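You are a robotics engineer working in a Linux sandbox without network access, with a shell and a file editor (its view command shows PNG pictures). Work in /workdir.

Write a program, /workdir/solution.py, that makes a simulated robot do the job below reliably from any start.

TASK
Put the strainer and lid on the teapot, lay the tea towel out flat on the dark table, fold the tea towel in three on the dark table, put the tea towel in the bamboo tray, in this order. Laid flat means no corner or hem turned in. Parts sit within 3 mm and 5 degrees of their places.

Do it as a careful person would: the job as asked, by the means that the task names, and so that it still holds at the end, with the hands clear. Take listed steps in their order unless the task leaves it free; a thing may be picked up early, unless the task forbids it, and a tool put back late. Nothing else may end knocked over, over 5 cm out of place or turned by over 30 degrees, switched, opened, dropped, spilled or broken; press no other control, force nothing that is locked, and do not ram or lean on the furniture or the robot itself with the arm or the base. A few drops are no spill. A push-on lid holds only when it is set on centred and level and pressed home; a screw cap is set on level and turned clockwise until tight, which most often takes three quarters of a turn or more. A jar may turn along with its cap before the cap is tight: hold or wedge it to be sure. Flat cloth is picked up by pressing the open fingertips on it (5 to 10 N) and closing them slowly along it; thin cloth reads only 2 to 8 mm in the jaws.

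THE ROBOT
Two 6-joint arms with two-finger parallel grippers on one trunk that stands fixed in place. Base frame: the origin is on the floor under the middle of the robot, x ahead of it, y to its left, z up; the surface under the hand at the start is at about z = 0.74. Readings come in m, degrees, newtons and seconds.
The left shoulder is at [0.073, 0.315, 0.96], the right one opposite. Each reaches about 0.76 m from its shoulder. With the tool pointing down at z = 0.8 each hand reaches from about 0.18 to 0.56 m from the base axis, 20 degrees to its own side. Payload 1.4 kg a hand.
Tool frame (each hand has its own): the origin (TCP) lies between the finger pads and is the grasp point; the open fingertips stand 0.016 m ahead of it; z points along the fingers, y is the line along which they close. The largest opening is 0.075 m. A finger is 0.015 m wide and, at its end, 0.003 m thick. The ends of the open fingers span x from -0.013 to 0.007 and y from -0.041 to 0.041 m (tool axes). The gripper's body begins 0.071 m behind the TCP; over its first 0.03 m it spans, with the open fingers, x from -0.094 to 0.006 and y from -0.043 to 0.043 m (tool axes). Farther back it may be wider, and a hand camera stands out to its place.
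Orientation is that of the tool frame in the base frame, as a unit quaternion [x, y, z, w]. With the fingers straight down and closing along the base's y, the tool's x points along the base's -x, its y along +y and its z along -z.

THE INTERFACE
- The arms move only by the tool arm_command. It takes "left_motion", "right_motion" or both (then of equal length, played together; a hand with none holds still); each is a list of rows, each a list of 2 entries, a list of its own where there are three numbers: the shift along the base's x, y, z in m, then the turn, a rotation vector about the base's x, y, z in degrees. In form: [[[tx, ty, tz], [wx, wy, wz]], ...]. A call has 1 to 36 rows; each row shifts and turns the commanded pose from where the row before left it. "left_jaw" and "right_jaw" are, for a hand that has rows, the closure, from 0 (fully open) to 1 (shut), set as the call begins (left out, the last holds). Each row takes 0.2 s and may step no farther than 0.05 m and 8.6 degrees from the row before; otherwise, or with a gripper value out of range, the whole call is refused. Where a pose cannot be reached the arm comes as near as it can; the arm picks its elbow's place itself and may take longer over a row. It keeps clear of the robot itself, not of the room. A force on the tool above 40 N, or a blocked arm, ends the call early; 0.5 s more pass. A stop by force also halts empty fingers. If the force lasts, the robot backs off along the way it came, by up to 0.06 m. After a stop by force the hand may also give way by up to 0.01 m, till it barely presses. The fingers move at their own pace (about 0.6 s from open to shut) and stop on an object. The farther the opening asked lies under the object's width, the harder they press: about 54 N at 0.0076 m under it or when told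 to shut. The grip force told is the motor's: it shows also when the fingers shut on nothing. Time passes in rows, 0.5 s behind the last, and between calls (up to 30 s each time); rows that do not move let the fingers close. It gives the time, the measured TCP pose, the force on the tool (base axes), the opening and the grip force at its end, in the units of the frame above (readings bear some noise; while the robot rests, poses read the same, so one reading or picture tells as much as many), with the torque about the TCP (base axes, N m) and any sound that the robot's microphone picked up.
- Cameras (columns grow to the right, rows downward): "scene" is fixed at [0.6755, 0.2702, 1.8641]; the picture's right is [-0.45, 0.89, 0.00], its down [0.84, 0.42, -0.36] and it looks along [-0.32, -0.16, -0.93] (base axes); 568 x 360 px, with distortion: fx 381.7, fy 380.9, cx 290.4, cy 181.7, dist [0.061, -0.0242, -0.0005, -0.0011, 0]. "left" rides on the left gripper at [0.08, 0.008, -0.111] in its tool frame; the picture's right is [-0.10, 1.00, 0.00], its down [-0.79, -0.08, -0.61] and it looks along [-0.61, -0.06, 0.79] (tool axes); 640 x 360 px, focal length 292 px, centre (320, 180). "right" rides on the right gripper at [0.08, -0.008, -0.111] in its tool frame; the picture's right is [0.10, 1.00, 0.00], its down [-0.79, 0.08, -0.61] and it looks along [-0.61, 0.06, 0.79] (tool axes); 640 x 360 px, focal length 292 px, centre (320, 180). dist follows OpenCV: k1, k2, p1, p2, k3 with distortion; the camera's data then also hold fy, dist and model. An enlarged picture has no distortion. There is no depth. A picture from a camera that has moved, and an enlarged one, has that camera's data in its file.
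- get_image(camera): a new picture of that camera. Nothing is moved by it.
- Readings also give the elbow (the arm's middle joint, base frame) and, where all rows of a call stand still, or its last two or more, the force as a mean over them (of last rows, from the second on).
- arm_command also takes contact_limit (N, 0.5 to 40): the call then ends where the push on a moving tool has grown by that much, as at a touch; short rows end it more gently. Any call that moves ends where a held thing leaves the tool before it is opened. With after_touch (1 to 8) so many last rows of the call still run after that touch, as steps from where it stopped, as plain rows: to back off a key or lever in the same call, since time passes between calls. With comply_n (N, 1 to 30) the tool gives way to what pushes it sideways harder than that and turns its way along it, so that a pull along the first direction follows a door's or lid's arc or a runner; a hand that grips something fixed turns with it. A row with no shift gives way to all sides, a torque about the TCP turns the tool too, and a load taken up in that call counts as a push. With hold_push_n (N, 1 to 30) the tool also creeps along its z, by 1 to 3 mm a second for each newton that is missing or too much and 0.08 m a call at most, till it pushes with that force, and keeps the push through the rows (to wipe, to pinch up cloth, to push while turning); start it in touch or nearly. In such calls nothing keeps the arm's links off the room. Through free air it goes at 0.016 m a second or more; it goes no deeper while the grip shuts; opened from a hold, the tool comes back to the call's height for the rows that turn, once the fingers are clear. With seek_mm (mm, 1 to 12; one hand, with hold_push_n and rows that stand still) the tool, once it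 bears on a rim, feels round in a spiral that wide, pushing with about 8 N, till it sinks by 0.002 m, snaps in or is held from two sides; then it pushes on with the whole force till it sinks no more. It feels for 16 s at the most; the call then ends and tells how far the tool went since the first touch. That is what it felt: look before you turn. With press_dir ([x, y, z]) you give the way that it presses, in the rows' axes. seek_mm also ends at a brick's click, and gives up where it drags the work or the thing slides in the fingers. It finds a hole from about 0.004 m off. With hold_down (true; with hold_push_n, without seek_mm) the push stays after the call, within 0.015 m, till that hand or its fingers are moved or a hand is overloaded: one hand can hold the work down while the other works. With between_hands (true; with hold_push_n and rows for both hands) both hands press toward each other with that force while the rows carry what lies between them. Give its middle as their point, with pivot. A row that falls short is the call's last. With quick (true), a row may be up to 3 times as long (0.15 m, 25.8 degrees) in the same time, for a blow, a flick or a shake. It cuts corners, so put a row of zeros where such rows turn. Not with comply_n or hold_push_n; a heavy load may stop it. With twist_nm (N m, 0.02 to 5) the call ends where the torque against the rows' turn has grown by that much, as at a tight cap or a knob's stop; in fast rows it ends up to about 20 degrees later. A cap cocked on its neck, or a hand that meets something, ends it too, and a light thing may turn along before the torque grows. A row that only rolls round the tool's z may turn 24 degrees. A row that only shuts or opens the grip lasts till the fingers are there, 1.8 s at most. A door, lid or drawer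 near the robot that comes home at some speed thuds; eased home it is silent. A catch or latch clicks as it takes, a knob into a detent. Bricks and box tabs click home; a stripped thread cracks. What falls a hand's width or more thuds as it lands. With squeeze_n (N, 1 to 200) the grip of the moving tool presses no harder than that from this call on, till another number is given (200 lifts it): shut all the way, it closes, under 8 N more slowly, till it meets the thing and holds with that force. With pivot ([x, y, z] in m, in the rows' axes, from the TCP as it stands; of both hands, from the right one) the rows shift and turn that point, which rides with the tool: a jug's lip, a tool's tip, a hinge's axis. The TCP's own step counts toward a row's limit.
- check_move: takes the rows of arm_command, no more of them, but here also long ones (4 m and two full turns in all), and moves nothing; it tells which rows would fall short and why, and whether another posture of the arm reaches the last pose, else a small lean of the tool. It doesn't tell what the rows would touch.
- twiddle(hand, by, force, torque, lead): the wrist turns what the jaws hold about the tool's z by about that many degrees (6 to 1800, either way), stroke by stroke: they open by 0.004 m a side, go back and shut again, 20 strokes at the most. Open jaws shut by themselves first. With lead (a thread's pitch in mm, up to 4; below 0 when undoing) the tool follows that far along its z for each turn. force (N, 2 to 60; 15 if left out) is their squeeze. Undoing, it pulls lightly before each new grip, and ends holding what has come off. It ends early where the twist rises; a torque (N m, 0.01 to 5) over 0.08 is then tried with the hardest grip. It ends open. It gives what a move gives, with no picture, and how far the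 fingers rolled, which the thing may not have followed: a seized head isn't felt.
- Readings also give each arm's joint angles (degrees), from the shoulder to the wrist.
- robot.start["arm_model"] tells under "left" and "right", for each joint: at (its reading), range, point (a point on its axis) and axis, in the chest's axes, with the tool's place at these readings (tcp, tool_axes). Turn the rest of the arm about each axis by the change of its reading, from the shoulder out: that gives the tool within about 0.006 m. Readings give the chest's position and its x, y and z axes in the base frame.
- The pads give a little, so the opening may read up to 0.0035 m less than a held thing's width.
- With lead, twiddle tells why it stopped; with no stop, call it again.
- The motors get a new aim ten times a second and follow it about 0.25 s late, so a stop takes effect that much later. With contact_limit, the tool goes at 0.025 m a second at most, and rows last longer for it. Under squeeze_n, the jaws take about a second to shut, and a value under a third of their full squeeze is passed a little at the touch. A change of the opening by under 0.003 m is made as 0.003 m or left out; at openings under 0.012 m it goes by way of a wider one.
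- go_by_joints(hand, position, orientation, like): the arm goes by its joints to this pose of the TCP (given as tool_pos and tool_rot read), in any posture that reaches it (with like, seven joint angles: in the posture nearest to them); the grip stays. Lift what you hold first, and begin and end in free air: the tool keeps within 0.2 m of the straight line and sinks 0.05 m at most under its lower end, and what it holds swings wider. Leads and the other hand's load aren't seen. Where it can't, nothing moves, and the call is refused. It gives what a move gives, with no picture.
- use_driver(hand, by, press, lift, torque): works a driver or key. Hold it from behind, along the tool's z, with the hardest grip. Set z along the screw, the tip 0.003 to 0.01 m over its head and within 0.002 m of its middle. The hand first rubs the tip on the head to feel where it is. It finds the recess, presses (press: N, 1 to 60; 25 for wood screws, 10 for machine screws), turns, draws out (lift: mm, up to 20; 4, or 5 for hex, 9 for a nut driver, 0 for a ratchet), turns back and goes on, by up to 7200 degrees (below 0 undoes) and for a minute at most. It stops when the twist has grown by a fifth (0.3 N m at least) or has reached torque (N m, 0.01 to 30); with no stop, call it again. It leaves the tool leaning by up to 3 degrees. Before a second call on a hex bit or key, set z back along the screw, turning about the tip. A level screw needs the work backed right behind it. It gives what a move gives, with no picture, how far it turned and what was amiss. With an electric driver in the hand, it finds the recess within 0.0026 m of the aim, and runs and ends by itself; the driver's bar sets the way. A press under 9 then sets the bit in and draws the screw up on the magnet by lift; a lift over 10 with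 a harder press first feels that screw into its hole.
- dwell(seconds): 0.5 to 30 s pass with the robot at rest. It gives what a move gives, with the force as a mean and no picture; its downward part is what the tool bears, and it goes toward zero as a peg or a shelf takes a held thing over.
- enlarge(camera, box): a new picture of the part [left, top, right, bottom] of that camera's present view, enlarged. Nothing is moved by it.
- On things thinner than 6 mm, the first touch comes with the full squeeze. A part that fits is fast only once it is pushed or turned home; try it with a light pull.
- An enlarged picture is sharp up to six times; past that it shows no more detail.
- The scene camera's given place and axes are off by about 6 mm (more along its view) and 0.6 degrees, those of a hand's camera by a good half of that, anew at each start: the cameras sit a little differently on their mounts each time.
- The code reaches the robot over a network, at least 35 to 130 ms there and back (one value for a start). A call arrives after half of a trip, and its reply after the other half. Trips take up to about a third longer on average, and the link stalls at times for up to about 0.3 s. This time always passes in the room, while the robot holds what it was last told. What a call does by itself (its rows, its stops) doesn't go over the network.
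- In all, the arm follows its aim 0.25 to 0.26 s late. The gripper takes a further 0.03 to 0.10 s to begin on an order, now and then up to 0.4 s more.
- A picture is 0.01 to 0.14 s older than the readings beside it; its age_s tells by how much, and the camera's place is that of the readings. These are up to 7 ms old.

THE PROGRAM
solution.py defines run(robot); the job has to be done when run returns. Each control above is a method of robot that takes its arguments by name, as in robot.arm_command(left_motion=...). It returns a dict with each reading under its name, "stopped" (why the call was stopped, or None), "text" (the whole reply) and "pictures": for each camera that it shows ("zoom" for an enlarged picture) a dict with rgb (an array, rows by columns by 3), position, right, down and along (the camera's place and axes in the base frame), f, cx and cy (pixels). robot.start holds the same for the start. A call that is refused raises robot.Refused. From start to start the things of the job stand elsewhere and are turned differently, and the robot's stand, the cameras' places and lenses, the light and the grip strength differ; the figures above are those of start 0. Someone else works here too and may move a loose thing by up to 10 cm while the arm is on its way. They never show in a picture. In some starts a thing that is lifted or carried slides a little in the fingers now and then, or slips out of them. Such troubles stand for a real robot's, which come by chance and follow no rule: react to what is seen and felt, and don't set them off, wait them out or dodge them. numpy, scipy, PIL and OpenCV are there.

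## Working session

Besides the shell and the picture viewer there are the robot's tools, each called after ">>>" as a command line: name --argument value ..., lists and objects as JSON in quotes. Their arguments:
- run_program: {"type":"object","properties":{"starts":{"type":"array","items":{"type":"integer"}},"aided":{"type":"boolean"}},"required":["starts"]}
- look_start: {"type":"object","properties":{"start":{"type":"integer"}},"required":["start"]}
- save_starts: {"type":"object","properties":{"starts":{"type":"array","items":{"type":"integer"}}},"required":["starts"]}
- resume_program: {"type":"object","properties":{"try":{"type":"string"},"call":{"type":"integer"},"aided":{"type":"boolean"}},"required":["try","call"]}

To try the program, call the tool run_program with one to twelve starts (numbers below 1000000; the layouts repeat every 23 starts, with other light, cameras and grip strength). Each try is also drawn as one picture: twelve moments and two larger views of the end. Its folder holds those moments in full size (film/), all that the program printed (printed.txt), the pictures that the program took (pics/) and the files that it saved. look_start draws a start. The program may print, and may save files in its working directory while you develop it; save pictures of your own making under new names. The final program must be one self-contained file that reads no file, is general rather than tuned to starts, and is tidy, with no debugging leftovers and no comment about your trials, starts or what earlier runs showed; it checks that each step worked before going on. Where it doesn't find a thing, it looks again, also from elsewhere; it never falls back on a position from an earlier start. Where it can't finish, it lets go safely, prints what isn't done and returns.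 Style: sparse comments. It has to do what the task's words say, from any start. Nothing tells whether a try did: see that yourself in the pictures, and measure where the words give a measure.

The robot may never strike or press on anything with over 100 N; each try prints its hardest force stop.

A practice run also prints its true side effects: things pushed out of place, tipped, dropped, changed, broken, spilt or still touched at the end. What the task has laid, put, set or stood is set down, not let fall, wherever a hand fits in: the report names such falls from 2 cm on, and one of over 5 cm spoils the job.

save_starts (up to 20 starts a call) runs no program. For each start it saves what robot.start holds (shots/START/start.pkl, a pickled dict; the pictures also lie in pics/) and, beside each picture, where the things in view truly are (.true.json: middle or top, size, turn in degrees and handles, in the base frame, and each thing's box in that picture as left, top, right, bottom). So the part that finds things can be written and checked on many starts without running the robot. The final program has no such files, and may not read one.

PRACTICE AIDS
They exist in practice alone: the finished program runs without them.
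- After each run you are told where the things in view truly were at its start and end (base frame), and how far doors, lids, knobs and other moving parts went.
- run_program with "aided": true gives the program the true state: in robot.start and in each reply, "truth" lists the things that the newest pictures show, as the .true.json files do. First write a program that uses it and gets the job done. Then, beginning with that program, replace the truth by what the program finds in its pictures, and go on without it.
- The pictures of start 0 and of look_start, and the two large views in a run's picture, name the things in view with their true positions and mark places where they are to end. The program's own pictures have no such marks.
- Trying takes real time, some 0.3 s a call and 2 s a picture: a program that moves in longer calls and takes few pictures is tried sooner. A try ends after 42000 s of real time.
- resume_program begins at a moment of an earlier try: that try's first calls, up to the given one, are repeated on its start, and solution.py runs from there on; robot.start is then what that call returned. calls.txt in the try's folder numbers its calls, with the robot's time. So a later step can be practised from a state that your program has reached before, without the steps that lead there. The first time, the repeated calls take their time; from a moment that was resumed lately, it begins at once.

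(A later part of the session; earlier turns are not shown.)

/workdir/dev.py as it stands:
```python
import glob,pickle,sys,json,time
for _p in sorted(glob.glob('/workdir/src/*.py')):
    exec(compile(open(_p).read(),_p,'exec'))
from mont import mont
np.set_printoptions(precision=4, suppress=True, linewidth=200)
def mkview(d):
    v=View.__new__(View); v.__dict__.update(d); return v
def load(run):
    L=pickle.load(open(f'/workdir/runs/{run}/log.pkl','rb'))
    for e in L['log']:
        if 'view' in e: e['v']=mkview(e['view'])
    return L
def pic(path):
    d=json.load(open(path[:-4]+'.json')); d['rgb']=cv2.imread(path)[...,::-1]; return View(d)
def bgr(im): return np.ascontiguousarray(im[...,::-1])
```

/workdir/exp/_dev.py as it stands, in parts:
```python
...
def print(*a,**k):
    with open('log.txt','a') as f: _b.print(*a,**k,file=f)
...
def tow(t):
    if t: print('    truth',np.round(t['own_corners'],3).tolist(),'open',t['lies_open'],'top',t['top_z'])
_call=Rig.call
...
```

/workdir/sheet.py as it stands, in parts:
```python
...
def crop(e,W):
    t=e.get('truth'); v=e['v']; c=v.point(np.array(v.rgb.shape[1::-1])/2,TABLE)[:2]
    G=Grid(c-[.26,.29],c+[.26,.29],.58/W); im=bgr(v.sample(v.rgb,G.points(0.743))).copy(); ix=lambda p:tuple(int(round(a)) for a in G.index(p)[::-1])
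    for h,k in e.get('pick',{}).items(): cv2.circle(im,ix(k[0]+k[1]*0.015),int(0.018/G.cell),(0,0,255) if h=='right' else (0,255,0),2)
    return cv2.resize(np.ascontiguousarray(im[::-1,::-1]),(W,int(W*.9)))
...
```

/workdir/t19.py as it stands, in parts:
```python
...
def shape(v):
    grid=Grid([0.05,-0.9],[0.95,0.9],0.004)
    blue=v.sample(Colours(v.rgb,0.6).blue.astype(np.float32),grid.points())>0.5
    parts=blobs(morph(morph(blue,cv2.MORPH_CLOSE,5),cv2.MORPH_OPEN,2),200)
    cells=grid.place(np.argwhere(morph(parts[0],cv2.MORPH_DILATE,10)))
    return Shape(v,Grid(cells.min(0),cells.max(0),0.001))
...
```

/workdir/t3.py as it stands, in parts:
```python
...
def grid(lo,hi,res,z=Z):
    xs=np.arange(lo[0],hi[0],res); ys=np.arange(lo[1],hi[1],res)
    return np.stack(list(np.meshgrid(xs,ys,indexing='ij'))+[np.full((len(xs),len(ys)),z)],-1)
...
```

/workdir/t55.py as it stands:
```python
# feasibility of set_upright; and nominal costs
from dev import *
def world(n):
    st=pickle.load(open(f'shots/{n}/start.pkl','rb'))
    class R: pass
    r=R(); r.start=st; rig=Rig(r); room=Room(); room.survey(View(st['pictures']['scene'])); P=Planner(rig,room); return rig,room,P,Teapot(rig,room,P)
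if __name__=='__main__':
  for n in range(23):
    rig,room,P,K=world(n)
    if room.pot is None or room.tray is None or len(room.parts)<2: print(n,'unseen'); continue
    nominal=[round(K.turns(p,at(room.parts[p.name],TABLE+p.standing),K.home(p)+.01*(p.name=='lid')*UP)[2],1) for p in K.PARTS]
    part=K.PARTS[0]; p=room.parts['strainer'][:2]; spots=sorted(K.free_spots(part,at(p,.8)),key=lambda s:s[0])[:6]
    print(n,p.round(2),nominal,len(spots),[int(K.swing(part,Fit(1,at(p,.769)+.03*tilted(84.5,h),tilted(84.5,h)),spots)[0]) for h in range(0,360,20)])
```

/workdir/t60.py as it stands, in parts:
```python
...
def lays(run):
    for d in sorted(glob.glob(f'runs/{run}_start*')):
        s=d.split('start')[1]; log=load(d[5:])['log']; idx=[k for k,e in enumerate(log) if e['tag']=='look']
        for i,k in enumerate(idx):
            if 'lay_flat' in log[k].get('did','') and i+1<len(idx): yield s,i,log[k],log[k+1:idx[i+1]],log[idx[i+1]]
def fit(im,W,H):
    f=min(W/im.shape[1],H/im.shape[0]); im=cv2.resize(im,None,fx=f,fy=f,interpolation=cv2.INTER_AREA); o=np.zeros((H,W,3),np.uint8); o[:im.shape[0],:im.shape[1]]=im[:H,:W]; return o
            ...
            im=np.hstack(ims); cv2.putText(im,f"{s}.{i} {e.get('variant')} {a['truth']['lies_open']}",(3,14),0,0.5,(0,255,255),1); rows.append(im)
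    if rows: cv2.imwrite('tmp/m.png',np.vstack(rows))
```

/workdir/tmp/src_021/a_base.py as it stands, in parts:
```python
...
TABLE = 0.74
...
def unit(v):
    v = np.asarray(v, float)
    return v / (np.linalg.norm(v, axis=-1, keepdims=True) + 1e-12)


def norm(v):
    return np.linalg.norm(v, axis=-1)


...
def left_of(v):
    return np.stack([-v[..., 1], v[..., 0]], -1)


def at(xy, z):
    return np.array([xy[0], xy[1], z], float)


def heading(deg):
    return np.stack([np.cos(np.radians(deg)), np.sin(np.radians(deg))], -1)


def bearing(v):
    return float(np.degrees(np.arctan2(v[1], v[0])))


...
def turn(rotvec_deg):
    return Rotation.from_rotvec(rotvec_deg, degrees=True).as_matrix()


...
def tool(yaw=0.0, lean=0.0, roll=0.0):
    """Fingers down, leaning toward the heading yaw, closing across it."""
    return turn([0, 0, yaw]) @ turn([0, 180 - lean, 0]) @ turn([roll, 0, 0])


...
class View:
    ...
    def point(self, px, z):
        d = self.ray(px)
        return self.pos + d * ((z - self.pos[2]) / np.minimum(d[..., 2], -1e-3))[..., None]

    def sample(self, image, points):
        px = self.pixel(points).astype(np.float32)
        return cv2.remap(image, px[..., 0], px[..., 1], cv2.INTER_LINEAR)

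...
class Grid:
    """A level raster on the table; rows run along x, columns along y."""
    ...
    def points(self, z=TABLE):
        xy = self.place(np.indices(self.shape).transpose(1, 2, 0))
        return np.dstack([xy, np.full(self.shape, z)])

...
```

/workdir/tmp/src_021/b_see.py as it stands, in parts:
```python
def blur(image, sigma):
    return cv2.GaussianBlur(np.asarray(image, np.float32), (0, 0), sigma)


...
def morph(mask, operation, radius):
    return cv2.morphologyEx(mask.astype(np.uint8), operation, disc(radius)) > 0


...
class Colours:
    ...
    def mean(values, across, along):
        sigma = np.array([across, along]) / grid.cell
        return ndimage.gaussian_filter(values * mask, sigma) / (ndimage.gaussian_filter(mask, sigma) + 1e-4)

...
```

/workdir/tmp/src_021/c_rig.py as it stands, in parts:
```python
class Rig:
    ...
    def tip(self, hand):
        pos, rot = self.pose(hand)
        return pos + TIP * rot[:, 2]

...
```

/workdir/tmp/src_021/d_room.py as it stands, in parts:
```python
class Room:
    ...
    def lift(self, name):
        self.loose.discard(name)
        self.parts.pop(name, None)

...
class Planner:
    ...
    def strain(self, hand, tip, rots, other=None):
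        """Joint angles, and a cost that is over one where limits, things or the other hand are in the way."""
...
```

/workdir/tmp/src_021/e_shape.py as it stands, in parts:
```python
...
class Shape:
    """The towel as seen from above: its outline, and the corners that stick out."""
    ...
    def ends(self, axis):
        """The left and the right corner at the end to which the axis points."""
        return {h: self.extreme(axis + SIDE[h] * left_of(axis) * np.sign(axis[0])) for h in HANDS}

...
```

```bash
cd /workdir && python3 t60.py 021
```

```text
276.1 {'roll': 0, 'wipe': 0} {'l': [(15, 90, 0.5, False)], 'r': [(15, 90, 0.5, False), (27, 90, 0.4, False)]} 0.31 -> 0.48
277.2 {'roll': 0, 'wipe': 0} {'l': [(15, 90, 0.5, False)], 'r': [(14, 45, 0.5, True)]} 0.48 -> 0.98
277.4 {'roll': 1, 'wipe': 0} {'l': [(17, 65, 0.5, True)], 'r': [(15, 90, 0.5, False), (27, 90, 0.4, False)]} 0.6 -> 0.76
279.1 {'roll': 1, 'wipe': 0} {'l': [(15, 90, 0.5, False)], 'r': [(15, 90, 0.5, False), (27, 90, 0.4, False)]} 0.33 -> 0.56
280.2 {'roll': 0, 'wipe': 0} {'l': [(15, 90, 0.5, False)], 'r': [(17, 65, 0.5, True)]} 0.54 -> 0.64
280.4 {'roll': 1, 'wipe': 1} {'l': [(15, 90, 0.5, False)], 'r': [(14, 45, 0.5, True)]} 0.53 -> 0.83
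284.3 {'roll': 1, 'wipe': 0} {'l': [(17, 65, 0.5, True)], 'r': [(17, 90, 0.3, True)]} 0.61 -> 0.95
284.7 {'roll': 1, 'wipe': 1} {'l': [(15, 90, 0.5, False)], 'r': [(17, 65, 0.5, True)]} 0.55 -> 0.88
287.2 {'roll': 1, 'wipe': 0} {'l': [(15, 90, 0.5, False)], 'r': [(17, 65, 0.5, True)]} 0.54 -> 0.87
287.4 {'roll': 1, 'wipe': 0} {'l': [(15, 90, 0.5, False)], 'r': [(14, 45, 0.5, True)]} 0.57 -> 0.7
288.3 {'roll': 1, 'wipe': 0} {'l': [(17, 65, 0.5, True)], 'r': [(15, 90, 0.5, False)]} 0.54 -> 0.65
288.7 {'roll': 0, 'wipe': 1} {'l': [(14, 45, 0.5, True)], 'r': [(17, 65, 0.5, True)]} 0.83 -> 0.89
288.8 {'roll': 1, 'wipe': 1} {'l': [(15, 90, 0.5, False)], 'r': [(15, 90, 0.5, False)]} 0.89 -> 0.84
291.2 {'roll': 0, 'wipe': 1} {'l': [(17, 90, 0.3, True)], 'r': [(15, 90, 0.5, False)]} 0.55 -> 0.7
291.3 {'roll': 1, 'wipe': 1} {'l': [(17, 90, 0.3, True), (17, 65, 0.5, True)], 'r': [(15, 90, 0.5, False)]} 0.7 -> 0.88
291.5 {'roll': 1, 'wipe': 0} {'l': [(17, 65, 0.5, True)], 'r': [(15, 90, 0.5, False)]} 0.54 -> 0.73
291.6 {'roll': 0, 'wipe': 0} {'l': [(14, 45, 0.5, True)], 'r': [(15, 90, 0.5, False)]} 0.73 -> 0.8
293.2 {'roll': 0, 'wipe': 0} {'l': [(15, 90, 0.5, False)], 'r': [(17, 65, 0.5, True), (14, 45, 0.5, True)]} 0.57 -> 0.79
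293.4 {'roll': 1, 'wipe': 0} {'l': [(15, 90, 0.5, False)], 'r': [(17, 65, 0.5, True)]} 0.59 -> 0.76
295.2 {'roll': 0, 'wipe': 0} {'l': [(17, 65, 0.5, True), (14, 45, 0.5, True)], 'r': [(15, 90, 0.5, False)]} 0.58 -> 0.63
295.3 {'roll': 0, 'wipe': 1} {'l': [(17, 65, 0.5, True)], 'r': [(15, 90, 0.5, False)]} 0.63 -> 0.69
295.4 {'roll': 0, 'wipe': 1} {'l': [(14, 45, 0.5, True)], 'r': [(17, 65, 0.5, True)]} 0.69 -> 0.88
296.3 {'roll': 0, 'wipe': 0} {'l': [(15, 90, 0.5, False), (27, 90, 0.4, False)], 'r': [(14, 45, 0.5, True)]} 0.52 -> 0.72
296.5 {'roll': 1, 'wipe': 1} {'l': [(15, 90, 0.5, False)], 'r': [(17, 65, 0.5, True)]} 0.58 -> 0.91
296.7 {'roll': 1, 'wipe': 0} {'l': [(15, 90, 0.5, False), (27, 90, 0.4, False)], 'r': [(14, 45, 0.5, True)]} 0.56 -> 0.83
```

```bash
cd /workdir && cat sheet.py | head -40; cat > t61.py <<'E'
from t60 import *
ims=[]
for s,i,e,mid,a in lays('021'):
    im=fit(crop(dict(a,pick={}),300),300,270); cv2.putText(im,f"{s}.{i} {a['truth']['lies_open']}",(3,14),0,0.5,(0,255,255),1); ims.append(im)
ims+= [ims[0]*0]*(-len(ims)%6)
cv2.imwrite('tmp/m.png',np.vstack([np.hstack(ims[k:k+6]) for k in range(0,len(ims),6)]))
E
python3 t61.py
```

```text
# python3 sheet.py RUNNO starts... : ortho views (robot at bottom, +y left) with picks; env W (px), C (columns), R (a:b looks)
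from dev import *
import os
def ortho(e,cell):
    mid=(e['room']['ends'].mean() if 'room' in e else 0)
    G=Grid((0.17,mid-.55),(0.8,mid+.33),cell); im=bgr(e['v'].sample(e['v'].rgb,G.points(0.743))).copy()
    ix=lambda p:tuple(int(round(a)) for a in G.index(p)[::-1])
    for h,c in e.get('pick',{}).items(): cv2.circle(im,ix(c[0]+c[1]*0.015),int(0.016/cell),(0,0,255) if h=='right' else (0,255,0),2)
    return np.ascontiguousarray(im[::-1,::-1])
def crop(e,W):
    t=e.get('truth'); v=e['v']; c=v.point(np.array(v.rgb.shape[1::-1])/2,TABLE)[:2]
    G=Grid(c-[.26,.29],c+[.26,.29],.58/W); im=bgr(v.sample(v.rgb,G.points(0.743))).copy(); ix=lambda p:tuple(int(round(a)) for a in G.index(p)[::-1])
    for h,k in e.get('pick',{}).items(): cv2.circle(im,ix(k[0]+k[1]*0.015),int(0.018/G.cell),(0,0,255) if h=='right' else (0,255,0),2)
    return cv2.resize(np.ascontiguousarray(im[::-1,::-1]),(W,int(W*.9)))
if __name__=='__main__':
    run=sys.argv[1]; rows=[]; W=int(os.environ.get('W',170)); C=int(os.environ.get('C',11)); R=slice(*[int(x) if x else None for x in os.environ.get('R',':').split(':')])
    for s in sys.argv[2:]:
        ims=[]
        for i,e in list(enumerate(e for e in load(f'{run}_start{s}')['log'] if e['tag']=='look'))[R]:
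            im=crop(e,W); t=e.get('truth'); did=''.join(w[0] if w!='lay_flat' else 'F' for w in e.get('did','').split()).replace('lt','t')
            cv2.putText(im,f"{s}.{i} {t['lies_open'] if t else ''} {did}",(3,12),0,0.42,(0,255,255),1); ims.append(im)
        for i in range(0,len(ims),C): rows.append(np.hstack((ims[i:i+C]+[0*ims[0]]*C)[:C]))
    cv2.imwrite('tmp/m.png',np.vstack(rows))
```

View /workdir/tmp/m.png

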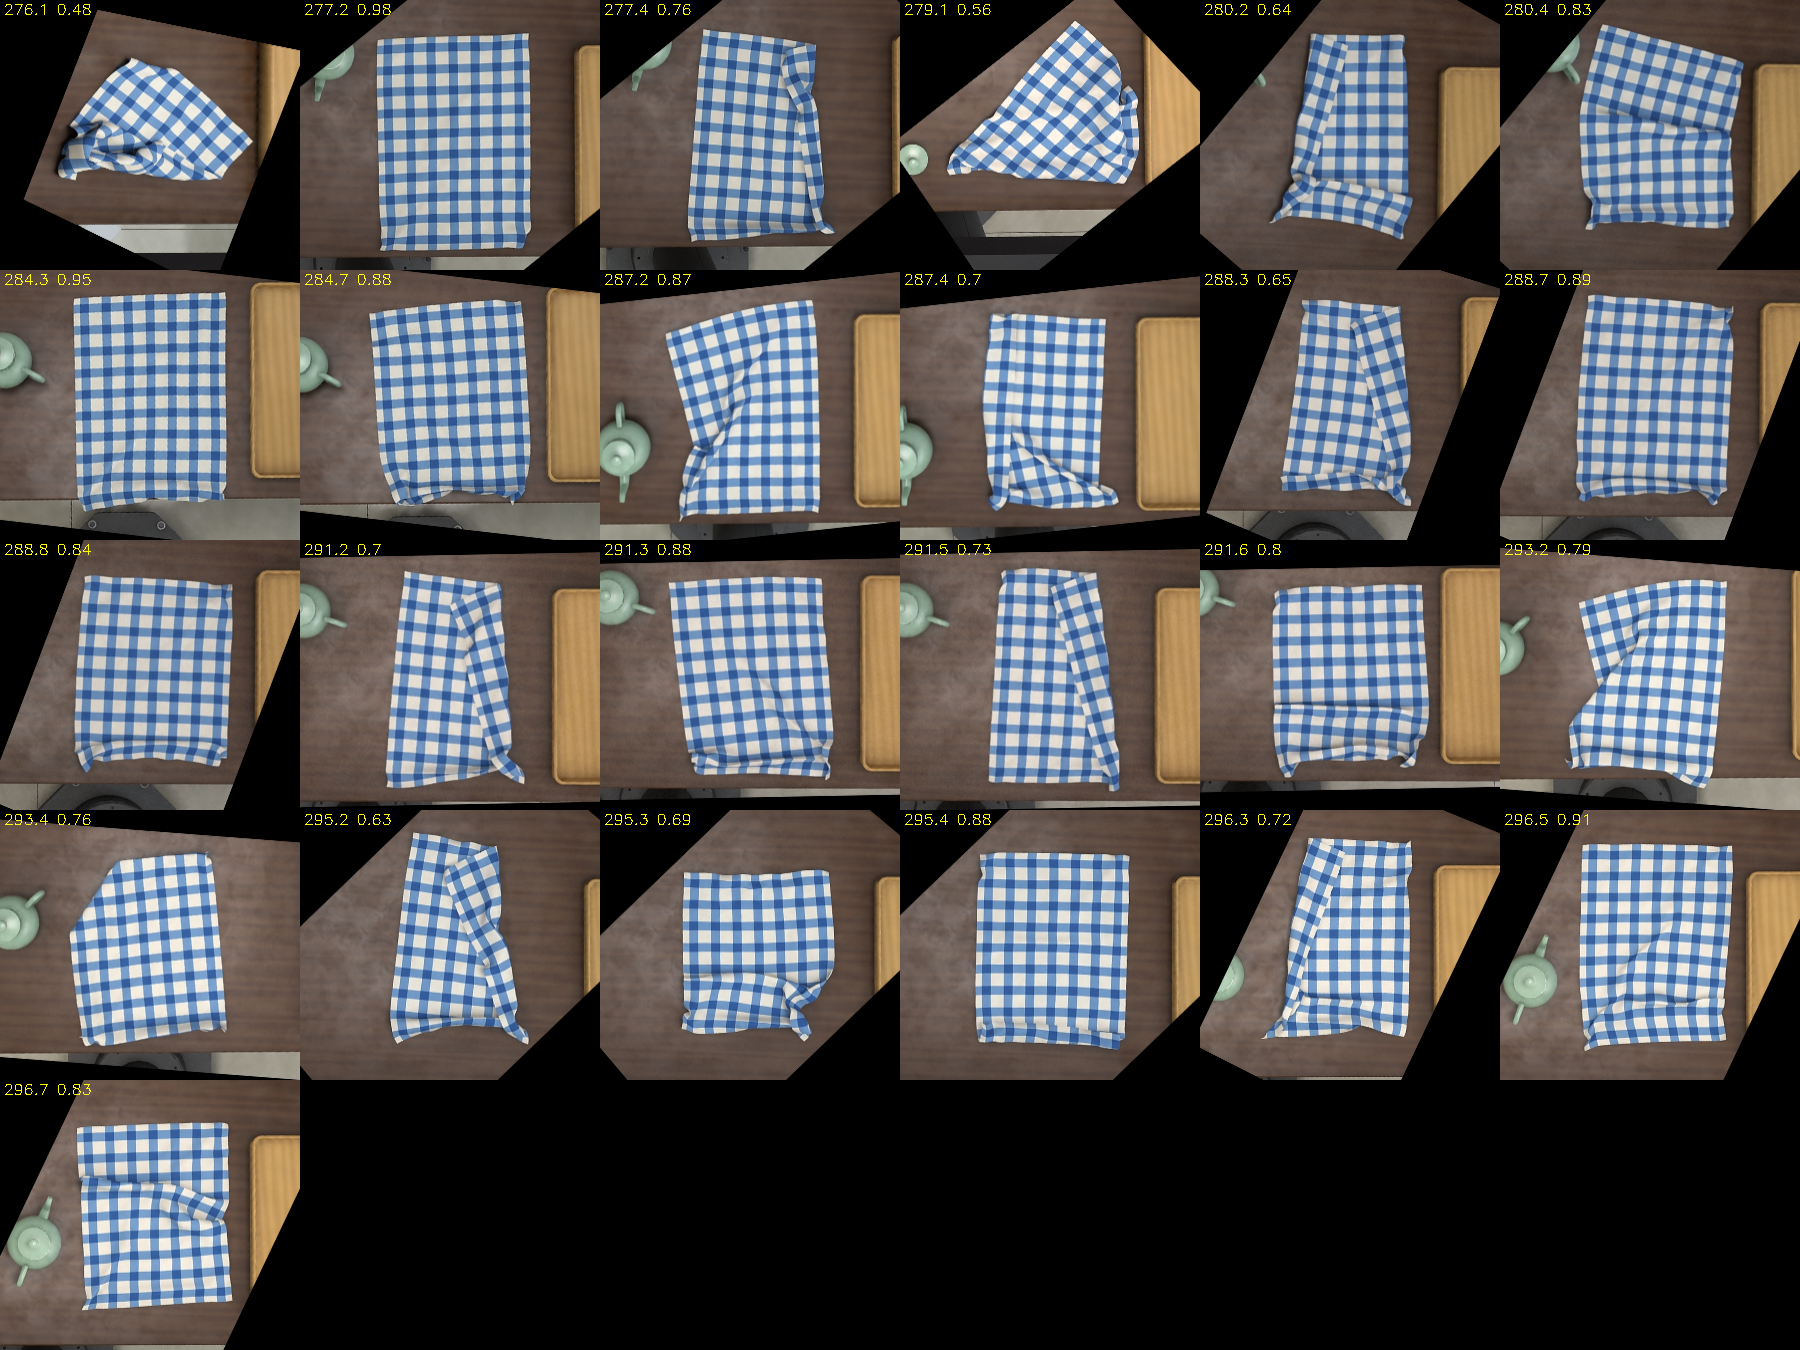

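```bash
cd /workdir && cat > t62.py <<'E'
# zoom on the four corners of chosen looks: python3 t62.py RUN start.look ...
from t60 import *
run=sys.argv[1]; rows=[]; W=int(os.environ.get('W',200))
for w in sys.argv[2:]:
    s,i=w.split('.'); e=[e for e in load(f'{run}_start{s}')['log'] if e['tag']=='look'][int(i)]; v=e['v']; t=e['truth']; ims=[]
    for k,c in enumerate(t['own_corners']):
        c=np.array(c); mid=np.mean(t['own_corners'],0); p=c[:2]+.015*unit(mid[:2]-c[:2])
        G=Grid(p-.06,p+.06,.12/W); im=np.ascontiguousarray(bgr(v.sample(v.rgb,G.points(0.743)))[::-1,::-1]); im=cv2.resize(im,(W,W))
        cv2.putText(im,f"{w} c{k} z{(c[2]-.74)*1000:.0f}" if len(c)>2 else f"{w} c{k}",(3,14),0,0.5,(0,255,255),1); ims.append(im)
    rows.append(np.hstack(ims))
rows+=[rows[0]*0]*(len(rows)%2)
cv2.imwrite('tmp/m.png',np.vstack([np.hstack(rows[k:k+2]) for k in range(0,len(rows),2)]))
E
python3 t62.py 021 288.8 295.5 291.7 293.5 277.3 284.4 296.6 288.9; grep -A1 "LOOK 3 " runs/021_start277/log.txt; grep -A1 "LOOK 4 " runs/021_start284/log.txt
```

```text
LOOK 3 t=180 real=1377 call=137 area=0.120 box=[0.414 0.298] faults=1 ready
    truth [[0.254, 0.033, 0.749], [0.266, -0.235, 0.741], [0.668, -0.258, 0.741], [0.656, 0.034, 0.741]] open 0.98 top 0.755
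LOOK 4 t=221 real=1820 call=150 area=0.118 box=[0.421 0.301] faults=2 
    truth [[0.265, 0.078, 0.734], [0.295, -0.194, 0.741], [0.681, -0.198, 0.747], [0.672, 0.092, 0.745]] open 0.95 top 0.759
```

View /workdir/tmp/m.png

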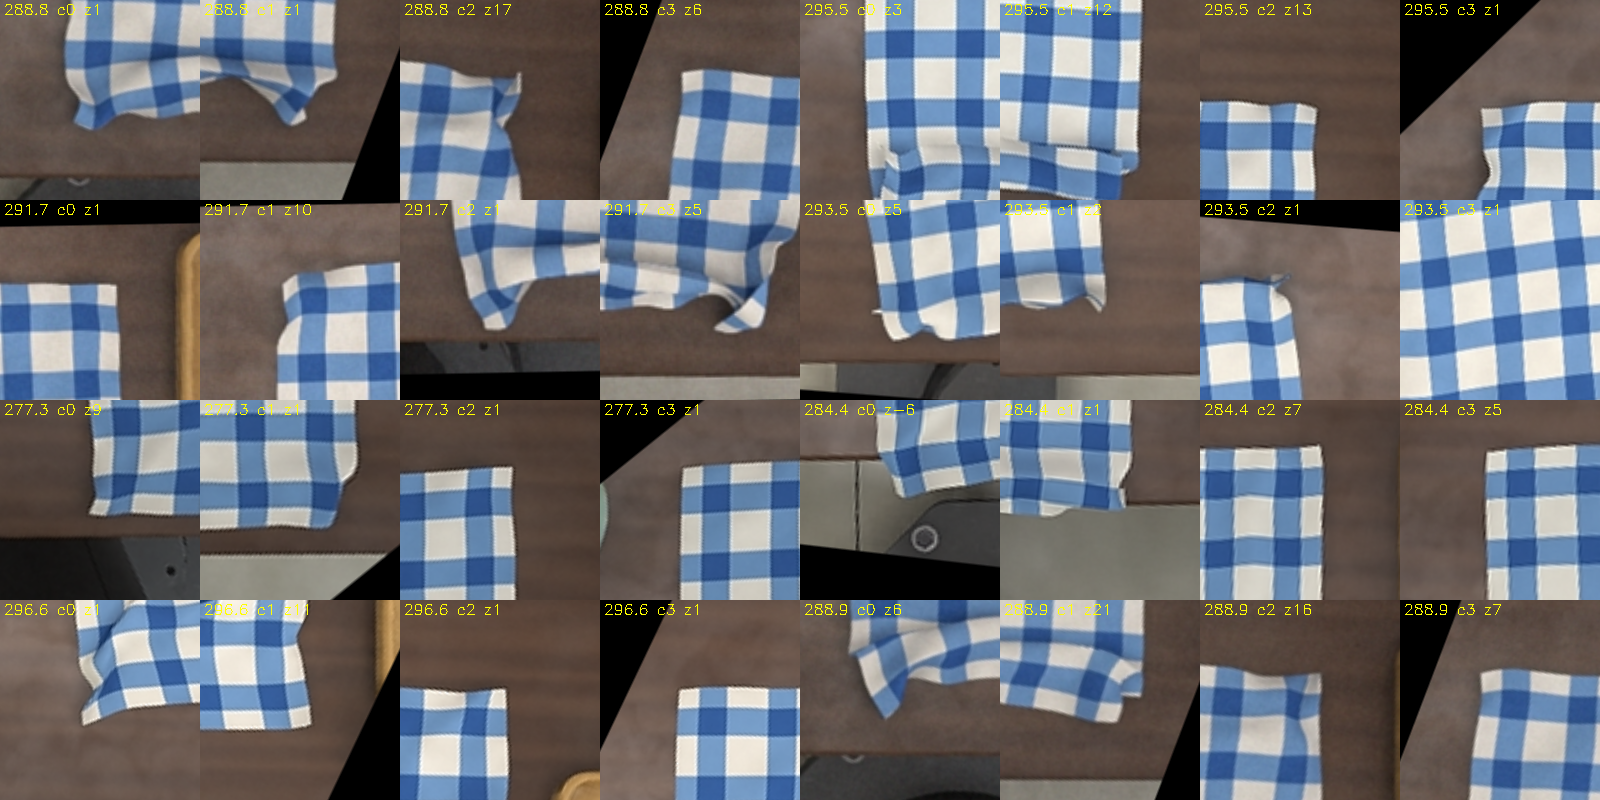

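```bash
cd /workdir && cat > t63.py <<'E'
from t60 import *
def grain(S,p,r=.04):
    gx,gy=np.gradient(blur(S.dye,1.5)); z=gx+1j*gy; m=norm(S.grid.points()[...,:2]-p)<r
    m&=morph(S.mask,cv2.MORPH_ERODE,4)
    return (z[m]**4/(abs(z[m])**2+1e-9)).sum()/((abs(z[m])**2).sum()+1e-9)
for run in sys.argv[1:]:
  for d in sorted(glob.glob(f'runs/{run}_start*')):
    s=d.split('start')[1]; L=[e for e in load(d[5:])['log'] if e['tag']=='look']
    for i,(e,a) in enumerate(zip(L,L[1:])):
        pk=e.get('pick',{})
        if len(pk)<2 or not e.get('truth') or not .45<e['truth']['lies_open']<.64 or not any(k in e.get('did','') for k in('lay_flat','cast')): continue
        l,r=pk['left'],pk['right']
        if not .24<norm(l[0]-r[0])<.32 or l[3]==r[3]: continue
        w,p=(r,l) if l[3] else (l,r); v=e['v']; c=v.point(np.array(v.rgb.shape[1::-1])/2,TABLE)[:2]; S=Shape(v,Grid(c-.33,c+.33,.001))
        u=unit(p[0]-w[0]); n=left_of(u); n=n*np.sign(n@(S.middle-w[0])); g=grain(S,w[0]+.2*u+.17*n)
        side='near' if (S.middle-r[0])@left_of(unit(r[0]-l[0]))>0 else 'far'
        print(run,f'{s}.{i}',side,'wedge','R' if l[3] else 'L','off %.0f'%(np.degrees(np.angle(g*np.exp(-4j*np.radians(bearing(u)))))/4),'%.2f'%abs(g),e['did'],e['truth']['lies_open'],'->',a['truth']['lies_open'])
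E
python3 t63.py 019 020 021; grep -n "def worth" -A22 tmp/src_020/f_towel.py | head -40; grep -n "def lay_flat" -A20 tmp/src_020/f_towel.py
```

```text
019 251.5 far wedge L off -10 0.50 cast  0.58 -> 0.75
020 256.8 near wedge L off 4 0.46 lay_flat  0.55 -> 0.8
020 260.2 near wedge L off 22 0.43 lay_flat  0.56 -> 0.69
020 260.7 near wedge R off -36 0.03 lay_flat  0.54 -> 0.62
020 261.3 near wedge R off 4 0.44 lay_flat  0.57 -> 0.95
020 262.6 near wedge L off 16 0.36 lay_flat  0.54 -> 0.91
020 265.7 near wedge L off 32 0.31 lay_flat  0.52 -> 0.92
020 268.3 near wedge L off -0 0.49 lay_flat  0.58 -> 0.97
020 273.7 near wedge L off -4 0.45 lay_flat  0.57 -> 0.93
021 277.2 near wedge L off 13 0.33 lay_flat  0.48 -> 0.98
021 277.4 near wedge R off -17 0.49 lay_flat  0.6 -> 0.76
021 280.2 near wedge L off 28 0.48 lay_flat  0.54 -> 0.64
021 280.4 near wedge L off 3 0.41 lay_flat  0.53 -> 0.83
021 284.7 near wedge L off 23 0.52 lay_flat  0.55 -> 0.88
021 287.2 near wedge L off 25 0.45 lay_flat  0.54 -> 0.87
021 287.4 near wedge L off 17 0.30 lay_flat  0.57 -> 0.7
021 288.3 near wedge R off -34 0.08 lay_flat  0.54 -> 0.65
021 291.2 near wedge R off -21 0.37 lay_flat  0.55 -> 0.7
021 291.5 near wedge R off -23 0.44 lay_flat  0.54 -> 0.73
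021 293.2 near wedge L off 23 0.47 lay_flat  0.57 -> 0.79
021 293.4 near wedge L off 3 0.53 lay_flat  0.59 -> 0.76
021 295.2 near wedge R off -19 0.41 lay_flat  0.58 -> 0.63
021 295.3 near wedge R off -11 0.42 lay_flat  0.63 -> 0.69
021 296.3 near wedge L off 13 0.34 lay_flat  0.52 -> 0.72
021 296.5 near wedge L off 8 0.47 lay_flat  0.58 -> 0.91
021 296.7 near wedge L off -2 0.41 lay_flat  0.56 -> 0.83
203:    def lay_flat(self, span, was):
204-        """Takes the towel, hanging by a short hem, out as far as the arms reach and lays it back toward the robot."""
205-        spots, trail = self.flat_plot(span)
206-        ends = self.turned(was, {h: trail - SIDE[h] * left_of(trail) for h in HANDS})
207-        runs = np.arange(0.39, 0.451, 0.005)
208-        run = max(runs[self.far_reach(spots, trail * runs[:, None]) < 0.5], default=0.39)
209-        self.sweep(spots, trail, [(run, 0.425)], ends, ease=5)
210-        self.snap('hung')
211-        way = np.array([(0.85, 0.385), (0.6, 0.3), (0.31, 0.2), (0.11, 0.1), (0, self.LET_GO)]) * [run, 1]
212-        self.sweep(spots, trail, way, ends, step=0.04, ease=2)
213-        self.snap('low')
214-        self.release()
215-
216-    def trail_out(self, hand, corner):
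217-        """Hangs the towel by one corner and trails it out on the table."""
218-        def extra(middle, trail, tray):
219-            return self.access(OTHER[hand], middle + trail * 0.47) + 0.5 * (tray < 0).mean(1)
220-
221-        spots, trail = self.plot([hand], 0, 0.5, 0.2, 0.05, -SIDE[hand] * np.arange(45, 136, 15), extra)
222-        ends = self.turned({hand: corner.inward}, {hand: trail})
223-        start = spots[hand] + trail * 0.5
```

```bash
cd /workdir && W=330 T="~hung ~low" python3 t60.py 021 291.2 295.2 280.4 293.4 && python3 - <<'E'
import cv2,numpy as np
m=cv2.imread('/workdir/tmp/m.png'); print(m.shape)
E
```

```text
(1188, 1484, 3)
```

View /workdir/tmp/m.png

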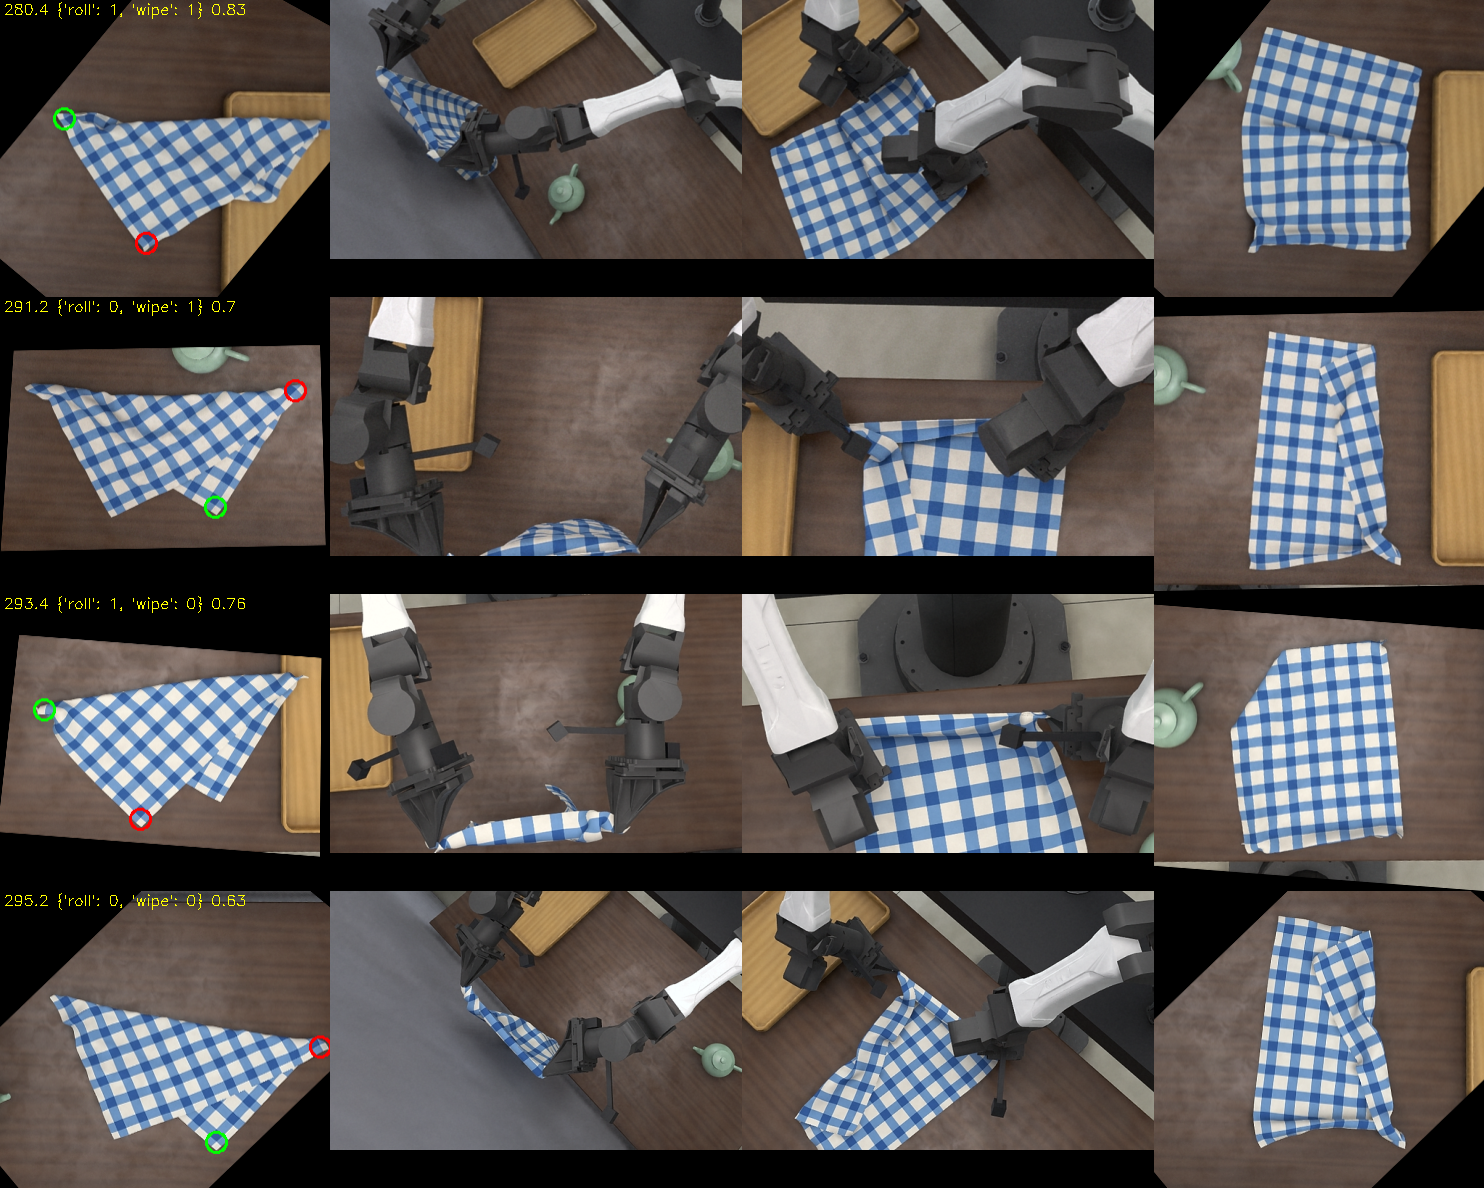

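```bash
cd /workdir && cat > t64.py <<'E'
from t55 import *
def world2(n):
    for m in (n,n+23):
        try: rig,room,P,K=world(m)
        except FileNotFoundError: continue
        if room.pot is not None and room.tray is not None: break
    else:
        rig,room,P,K=world(n); T=json.load(open(glob.glob(f'shots/{n}/pics/*scene.true.json')[0])); T=T if isinstance(T,list) else T.get('things',T)
        for t in T:
            if t['name']=='teapot' and room.pot is None: room.pot=np.array(t['centre'][:2]); room.pot_axis=heading(t['turn'])
    room.lift('lid'); room.lift('strainer'); room.pot_top=TABLE+.115
    return rig,room,P
if __name__=='__main__':
  for n in range(23):
    rig,room,P=world2(n)
    print(n,'near %.3f'%room.near,'ends',room.ends.round(2),'pot',room.pot.round(2),round(bearing(room.pot_axis))%180,'tray',room.tray[0].round(2),round(bearing(room.tray[1])))
E
sed -i '1a import json' t64.py; python3 t64.py
```

```text
0 near 0.204 ends [-0.6   0.69] pot [0.41 0.51] 64 tray [ 0.43 -0.31] 0
1 near 0.244 ends [-0.75  0.54] pot [0.64 0.13] 165 tray [ 0.47 -0.46] 0
2 near 0.236 ends [-0.7  0.6] pot [0.48 0.33] 137 tray [ 0.46 -0.41] 0
3 near 0.192 ends [-0.74  0.54] pot [0.52 0.14] 26 tray [ 0.41 -0.45] 0
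4 near 0.194 ends [-0.64  0.65] pot [0.63 0.16] 34 tray [ 0.41 -0.35] 0
5 near 0.210 ends [-0.67  0.62] pot [0.46 0.32] 103 tray [ 0.43 -0.38] 0
6 near 0.194 ends [-0.74  0.55] pot [0.55 0.25] 68 tray [ 0.41 -0.46] 0
7 near 0.288 ends [-0.69  0.6 ] pot [0.58 0.32] 85 tray [ 0.51 -0.41] 0
8 near 0.298 ends [-0.64  0.64] pot [0.55 0.22] 63 tray [ 0.52 -0.36] 0
9 near 0.242 ends [-0.66  0.64] pot [0.56 0.34] 99 tray [ 0.47 -0.37] 0
10 near 0.190 ends [-0.75  0.54] pot [0.45 0.3 ] 41 tray [ 0.4  -0.46] -1
11 near 0.230 ends [-0.59  0.62] pot [0.39 0.26] 2 tray [ 0.45 -0.3 ] 0
12 near 0.308 ends [-0.59  0.69] pot [0.5 0.4] 11 tray [ 0.53 -0.31] 0
13 near 0.246 ends [-0.58  0.69] pot [0.59 0.3 ] 58 tray [ 0.46 -0.3 ] 0
14 near 0.240 ends [-0.69  0.61] pot [0.56 0.23] 107 tray [ 0.46 -0.4 ] 0
15 near 0.246 ends [-0.79  0.5 ] pot [0.61 0.08] 74 tray [ 0.46 -0.5 ] -1
16 near 0.204 ends [-0.7   0.58] pot [0.53 0.31] 32 tray [ 0.42 -0.42] 0
17 near 0.276 ends [-0.76  0.54] pot [0.53 0.21] 131 tray [ 0.5  -0.47] 0
18 near 0.304 ends [-0.54  0.68] pot [0.6  0.45] 139 tray [ 0.52 -0.31] 0
19 near 0.194 ends [-0.61  0.66] pot [0.41 0.45] 109 tray [ 0.41 -0.33] 0
20 near 0.196 ends [-0.78  0.51] pot [0.39 0.03] 157 tray [ 0.41 -0.49] 0
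21 near 0.296 ends [-0.62  0.55] pot [0.47 0.1 ] 160 tray [ 0.51 -0.46] -1
22 near 0.284 ends [-0.7   0.56] pot [0.56 0.29] 126 tray [ 0.5  -0.42] 0
```

```bash
cd /workdir && cat > t65.py <<'E'
from t64 import *
rig,room,P=world2(0); room.pot=np.array([.5,.6])
def best(h,tip,other,yaw):
    wish=tool(yaw); out=turn([0,0,bearing(tip[:2]-rig.arms[h].base)]); rots=out@P.changes@out.T@wish
    q,c=P.strain(h,tip,rots,other); tot=4*c+.5*(3-np.einsum('nij,ij->n',rots,wish)); k=tot.argmin()
    ok=c<.3; d=rots@wish.T@at(heading(yaw+180),0)
    return f"{c[k]:.1f} z{rots[k][:,2].round(1)} in{d[k].round(1)} natmax{d[ok][:,2].min() if ok.any() else 9:.1f}"
for y in (0,-.2):
  for x,z in ((.18,1.17),(.21,1.17),(.24,1.17),(.28,1.17),(.35,1.09),(.45,1.02),(.58,.9),(.66,.78),(.70,.78),(.73,.78),(.70,.765)):
    l,r=np.array([x,y+.138,z]),np.array([x,y-.138,z])
    print(y,x,z,'L',best('left',l,r,45),'| R',best('right',r,l,-45))
E
python3 t65.py
```

```text
0 0.18 1.17 L 1.3 z[ 0.2 -0.9 -0.3] in[-0.9  0.  -0.5] natmax9.0 | R 1.3 z[ 0.2  0.9 -0.3] in[-0.9 -0.  -0.5] natmax9.0
0 0.21 1.17 L 0.0 z[ 0.3 -0.9 -0.3] in[-1.  -0.3 -0. ] natmax-0.6 | R 0.0 z[ 0.3  0.9 -0.3] in[-1.   0.3 -0. ] natmax-0.6
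0 0.24 1.17 L 0.0 z[ 0.3 -0.8 -0.5] in[-0.8 -0.5  0.3] natmax-0.9 | R 0.0 z[ 0.3  0.8 -0.5] in[-0.8  0.5  0.3] natmax-0.9
0 0.28 1.17 L 0.0 z[ 0.6 -0.3 -0.8] in[-0.6 -0.7 -0.2] natmax-1.0 | R 0.0 z[ 0.6  0.3 -0.8] in[-0.6  0.7 -0.2] natmax-1.0
0 0.35 1.09 L 0.0 z[ 0.4 -0.2 -0.9] in[-0.7 -0.7 -0.1] natmax-1.0 | R 0.0 z[ 0.4  0.3 -0.9] in[-0.7  0.7 -0. ] natmax-1.0
0 0.45 1.02 L 0.0 z[ 0.3 -0.1 -0.9] in[-0.7 -0.7 -0.1] natmax-1.0 | R 0.0 z[ 0.3  0.1 -0.9] in[-0.7  0.7 -0.1] natmax-1.0
0 0.58 0.9 L 0.0 z[ 0.3 -0.1 -0.9] in[-0.7 -0.7 -0.2] natmax-1.0 | R 0.0 z[ 0.3  0.1 -0.9] in[-0.7  0.7 -0.2] natmax-1.0
0 0.66 0.78 L 0.0 z[ 0.5 -0.1 -0.9] in[-0.6 -0.7 -0.2] natmax-0.8 | R 0.0 z[ 0.5  0.1 -0.9] in[-0.6  0.7 -0.2] natmax-0.8
0 0.7 0.78 L 0.0 z[ 0.6 -0.2 -0.8] in[-0.6 -0.7 -0.3] natmax-0.8 | R 0.0 z[ 0.6  0.  -0.8] in[-0.5  0.7 -0.4] natmax-0.8
0 0.73 0.78 L 0.0 z[ 0.7 -0.2 -0.6] in[-0.5 -0.8 -0.4] natmax-0.8 | R 0.0 z[ 0.7  0.2 -0.6] in[-0.5  0.8 -0.4] natmax-0.8
0 0.7 0.765 L 0.0 z[ 0.6 -0.2 -0.8] in[-0.6 -0.7 -0.3] natmax-0.8 | R 0.0 z[ 0.6  0.  -0.8] in[-0.5  0.7 -0.4] natmax-0.8
-0.2 0.18 1.17 L 0.0 z[-0.1 -0.6 -0.8] in[-0.7 -0.5  0.5] natmax-1.0 | R 22.3 z[ 0.4 -0.2 -0.9] in[-0.9  0.2 -0.5] natmax9.0
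-0.2 0.21 1.17 L 0.0 z[ 0.1 -0.6 -0.8] in[-0.7 -0.6  0.4] natmax-1.0 | R 10.8 z[ 0.5 -0.1 -0.9] in[-0.8  0.2 -0.5] natmax9.0
-0.2 0.24 1.17 L 0.0 z[ 0.3 -0.6 -0.8] in[-0.7 -0.6  0.2] natmax-1.0 | R 8.1 z[ 0.6  0.1 -0.8] in[-0.8  0.1 -0.6] natmax9.0
-0.2 0.28 1.17 L 0.0 z[ 0.4 -0.5 -0.8] in[-0.7 -0.7  0. ] natmax-1.0 | R 0.6 z[ 0.6 -0.1 -0.8] in[-0.6  0.5 -0.6] natmax9.0
-0.2 0.35 1.09 L 0.0 z[ 0.3 -0.4 -0.9] in[-0.7 -0.7  0.1] natmax-1.0 | R 0.0 z[ 0.5 -0.2 -0.9] in[-0.6  0.7 -0.5] natmax-1.0
-0.2 0.45 1.02 L 0.0 z[ 0.4 -0.3 -0.9] in[-0.7 -0.7 -0. ] natmax-1.0 | R 0.0 z[ 0.3 -0.  -0.9] in[-0.7  0.7 -0.3] natmax-1.0
-0.2 0.58 0.9 L 0.0 z[ 0.5 -0.4 -0.8] in[-0.7 -0.7 -0.1] natmax-1.0 | R 0.0 z[ 0.3  0.  -0.9] in[-0.7  0.7 -0.2] natmax-1.0
-0.2 0.66 0.78 L 0.0 z[ 0.7 -0.3 -0.6] in[-0.6 -0.8 -0.3] natmax-0.8 | R 0.0 z[ 0.5 -0.1 -0.9] in[-0.6  0.7 -0.4] natmax-0.8
-0.2 0.7 0.78 L 0.0 z[ 0.8 -0.4 -0.5] in[-0.5 -0.9 -0. ] natmax-0.6 | R 0.0 z[ 0.6 -0.  -0.8] in[-0.5  0.7 -0.5] natmax-0.8
-0.2 0.73 0.78 L 0.2 z[ 0.9 -0.3 -0.3] in[-0.3 -1.   0. ] natmax-0.2 | R 0.0 z[ 0.8  0.1 -0.6] in[-0.5  0.7 -0.5] natmax-0.8
-0.2 0.7 0.765 L 0.0 z[ 0.8 -0.3 -0.5] in[-0.4 -0.9 -0.2] natmax-0.4 | R 0.0 z[ 0.6 -0.  -0.8] in[-0.5  0.7 -0.5] natmax-0.8
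```

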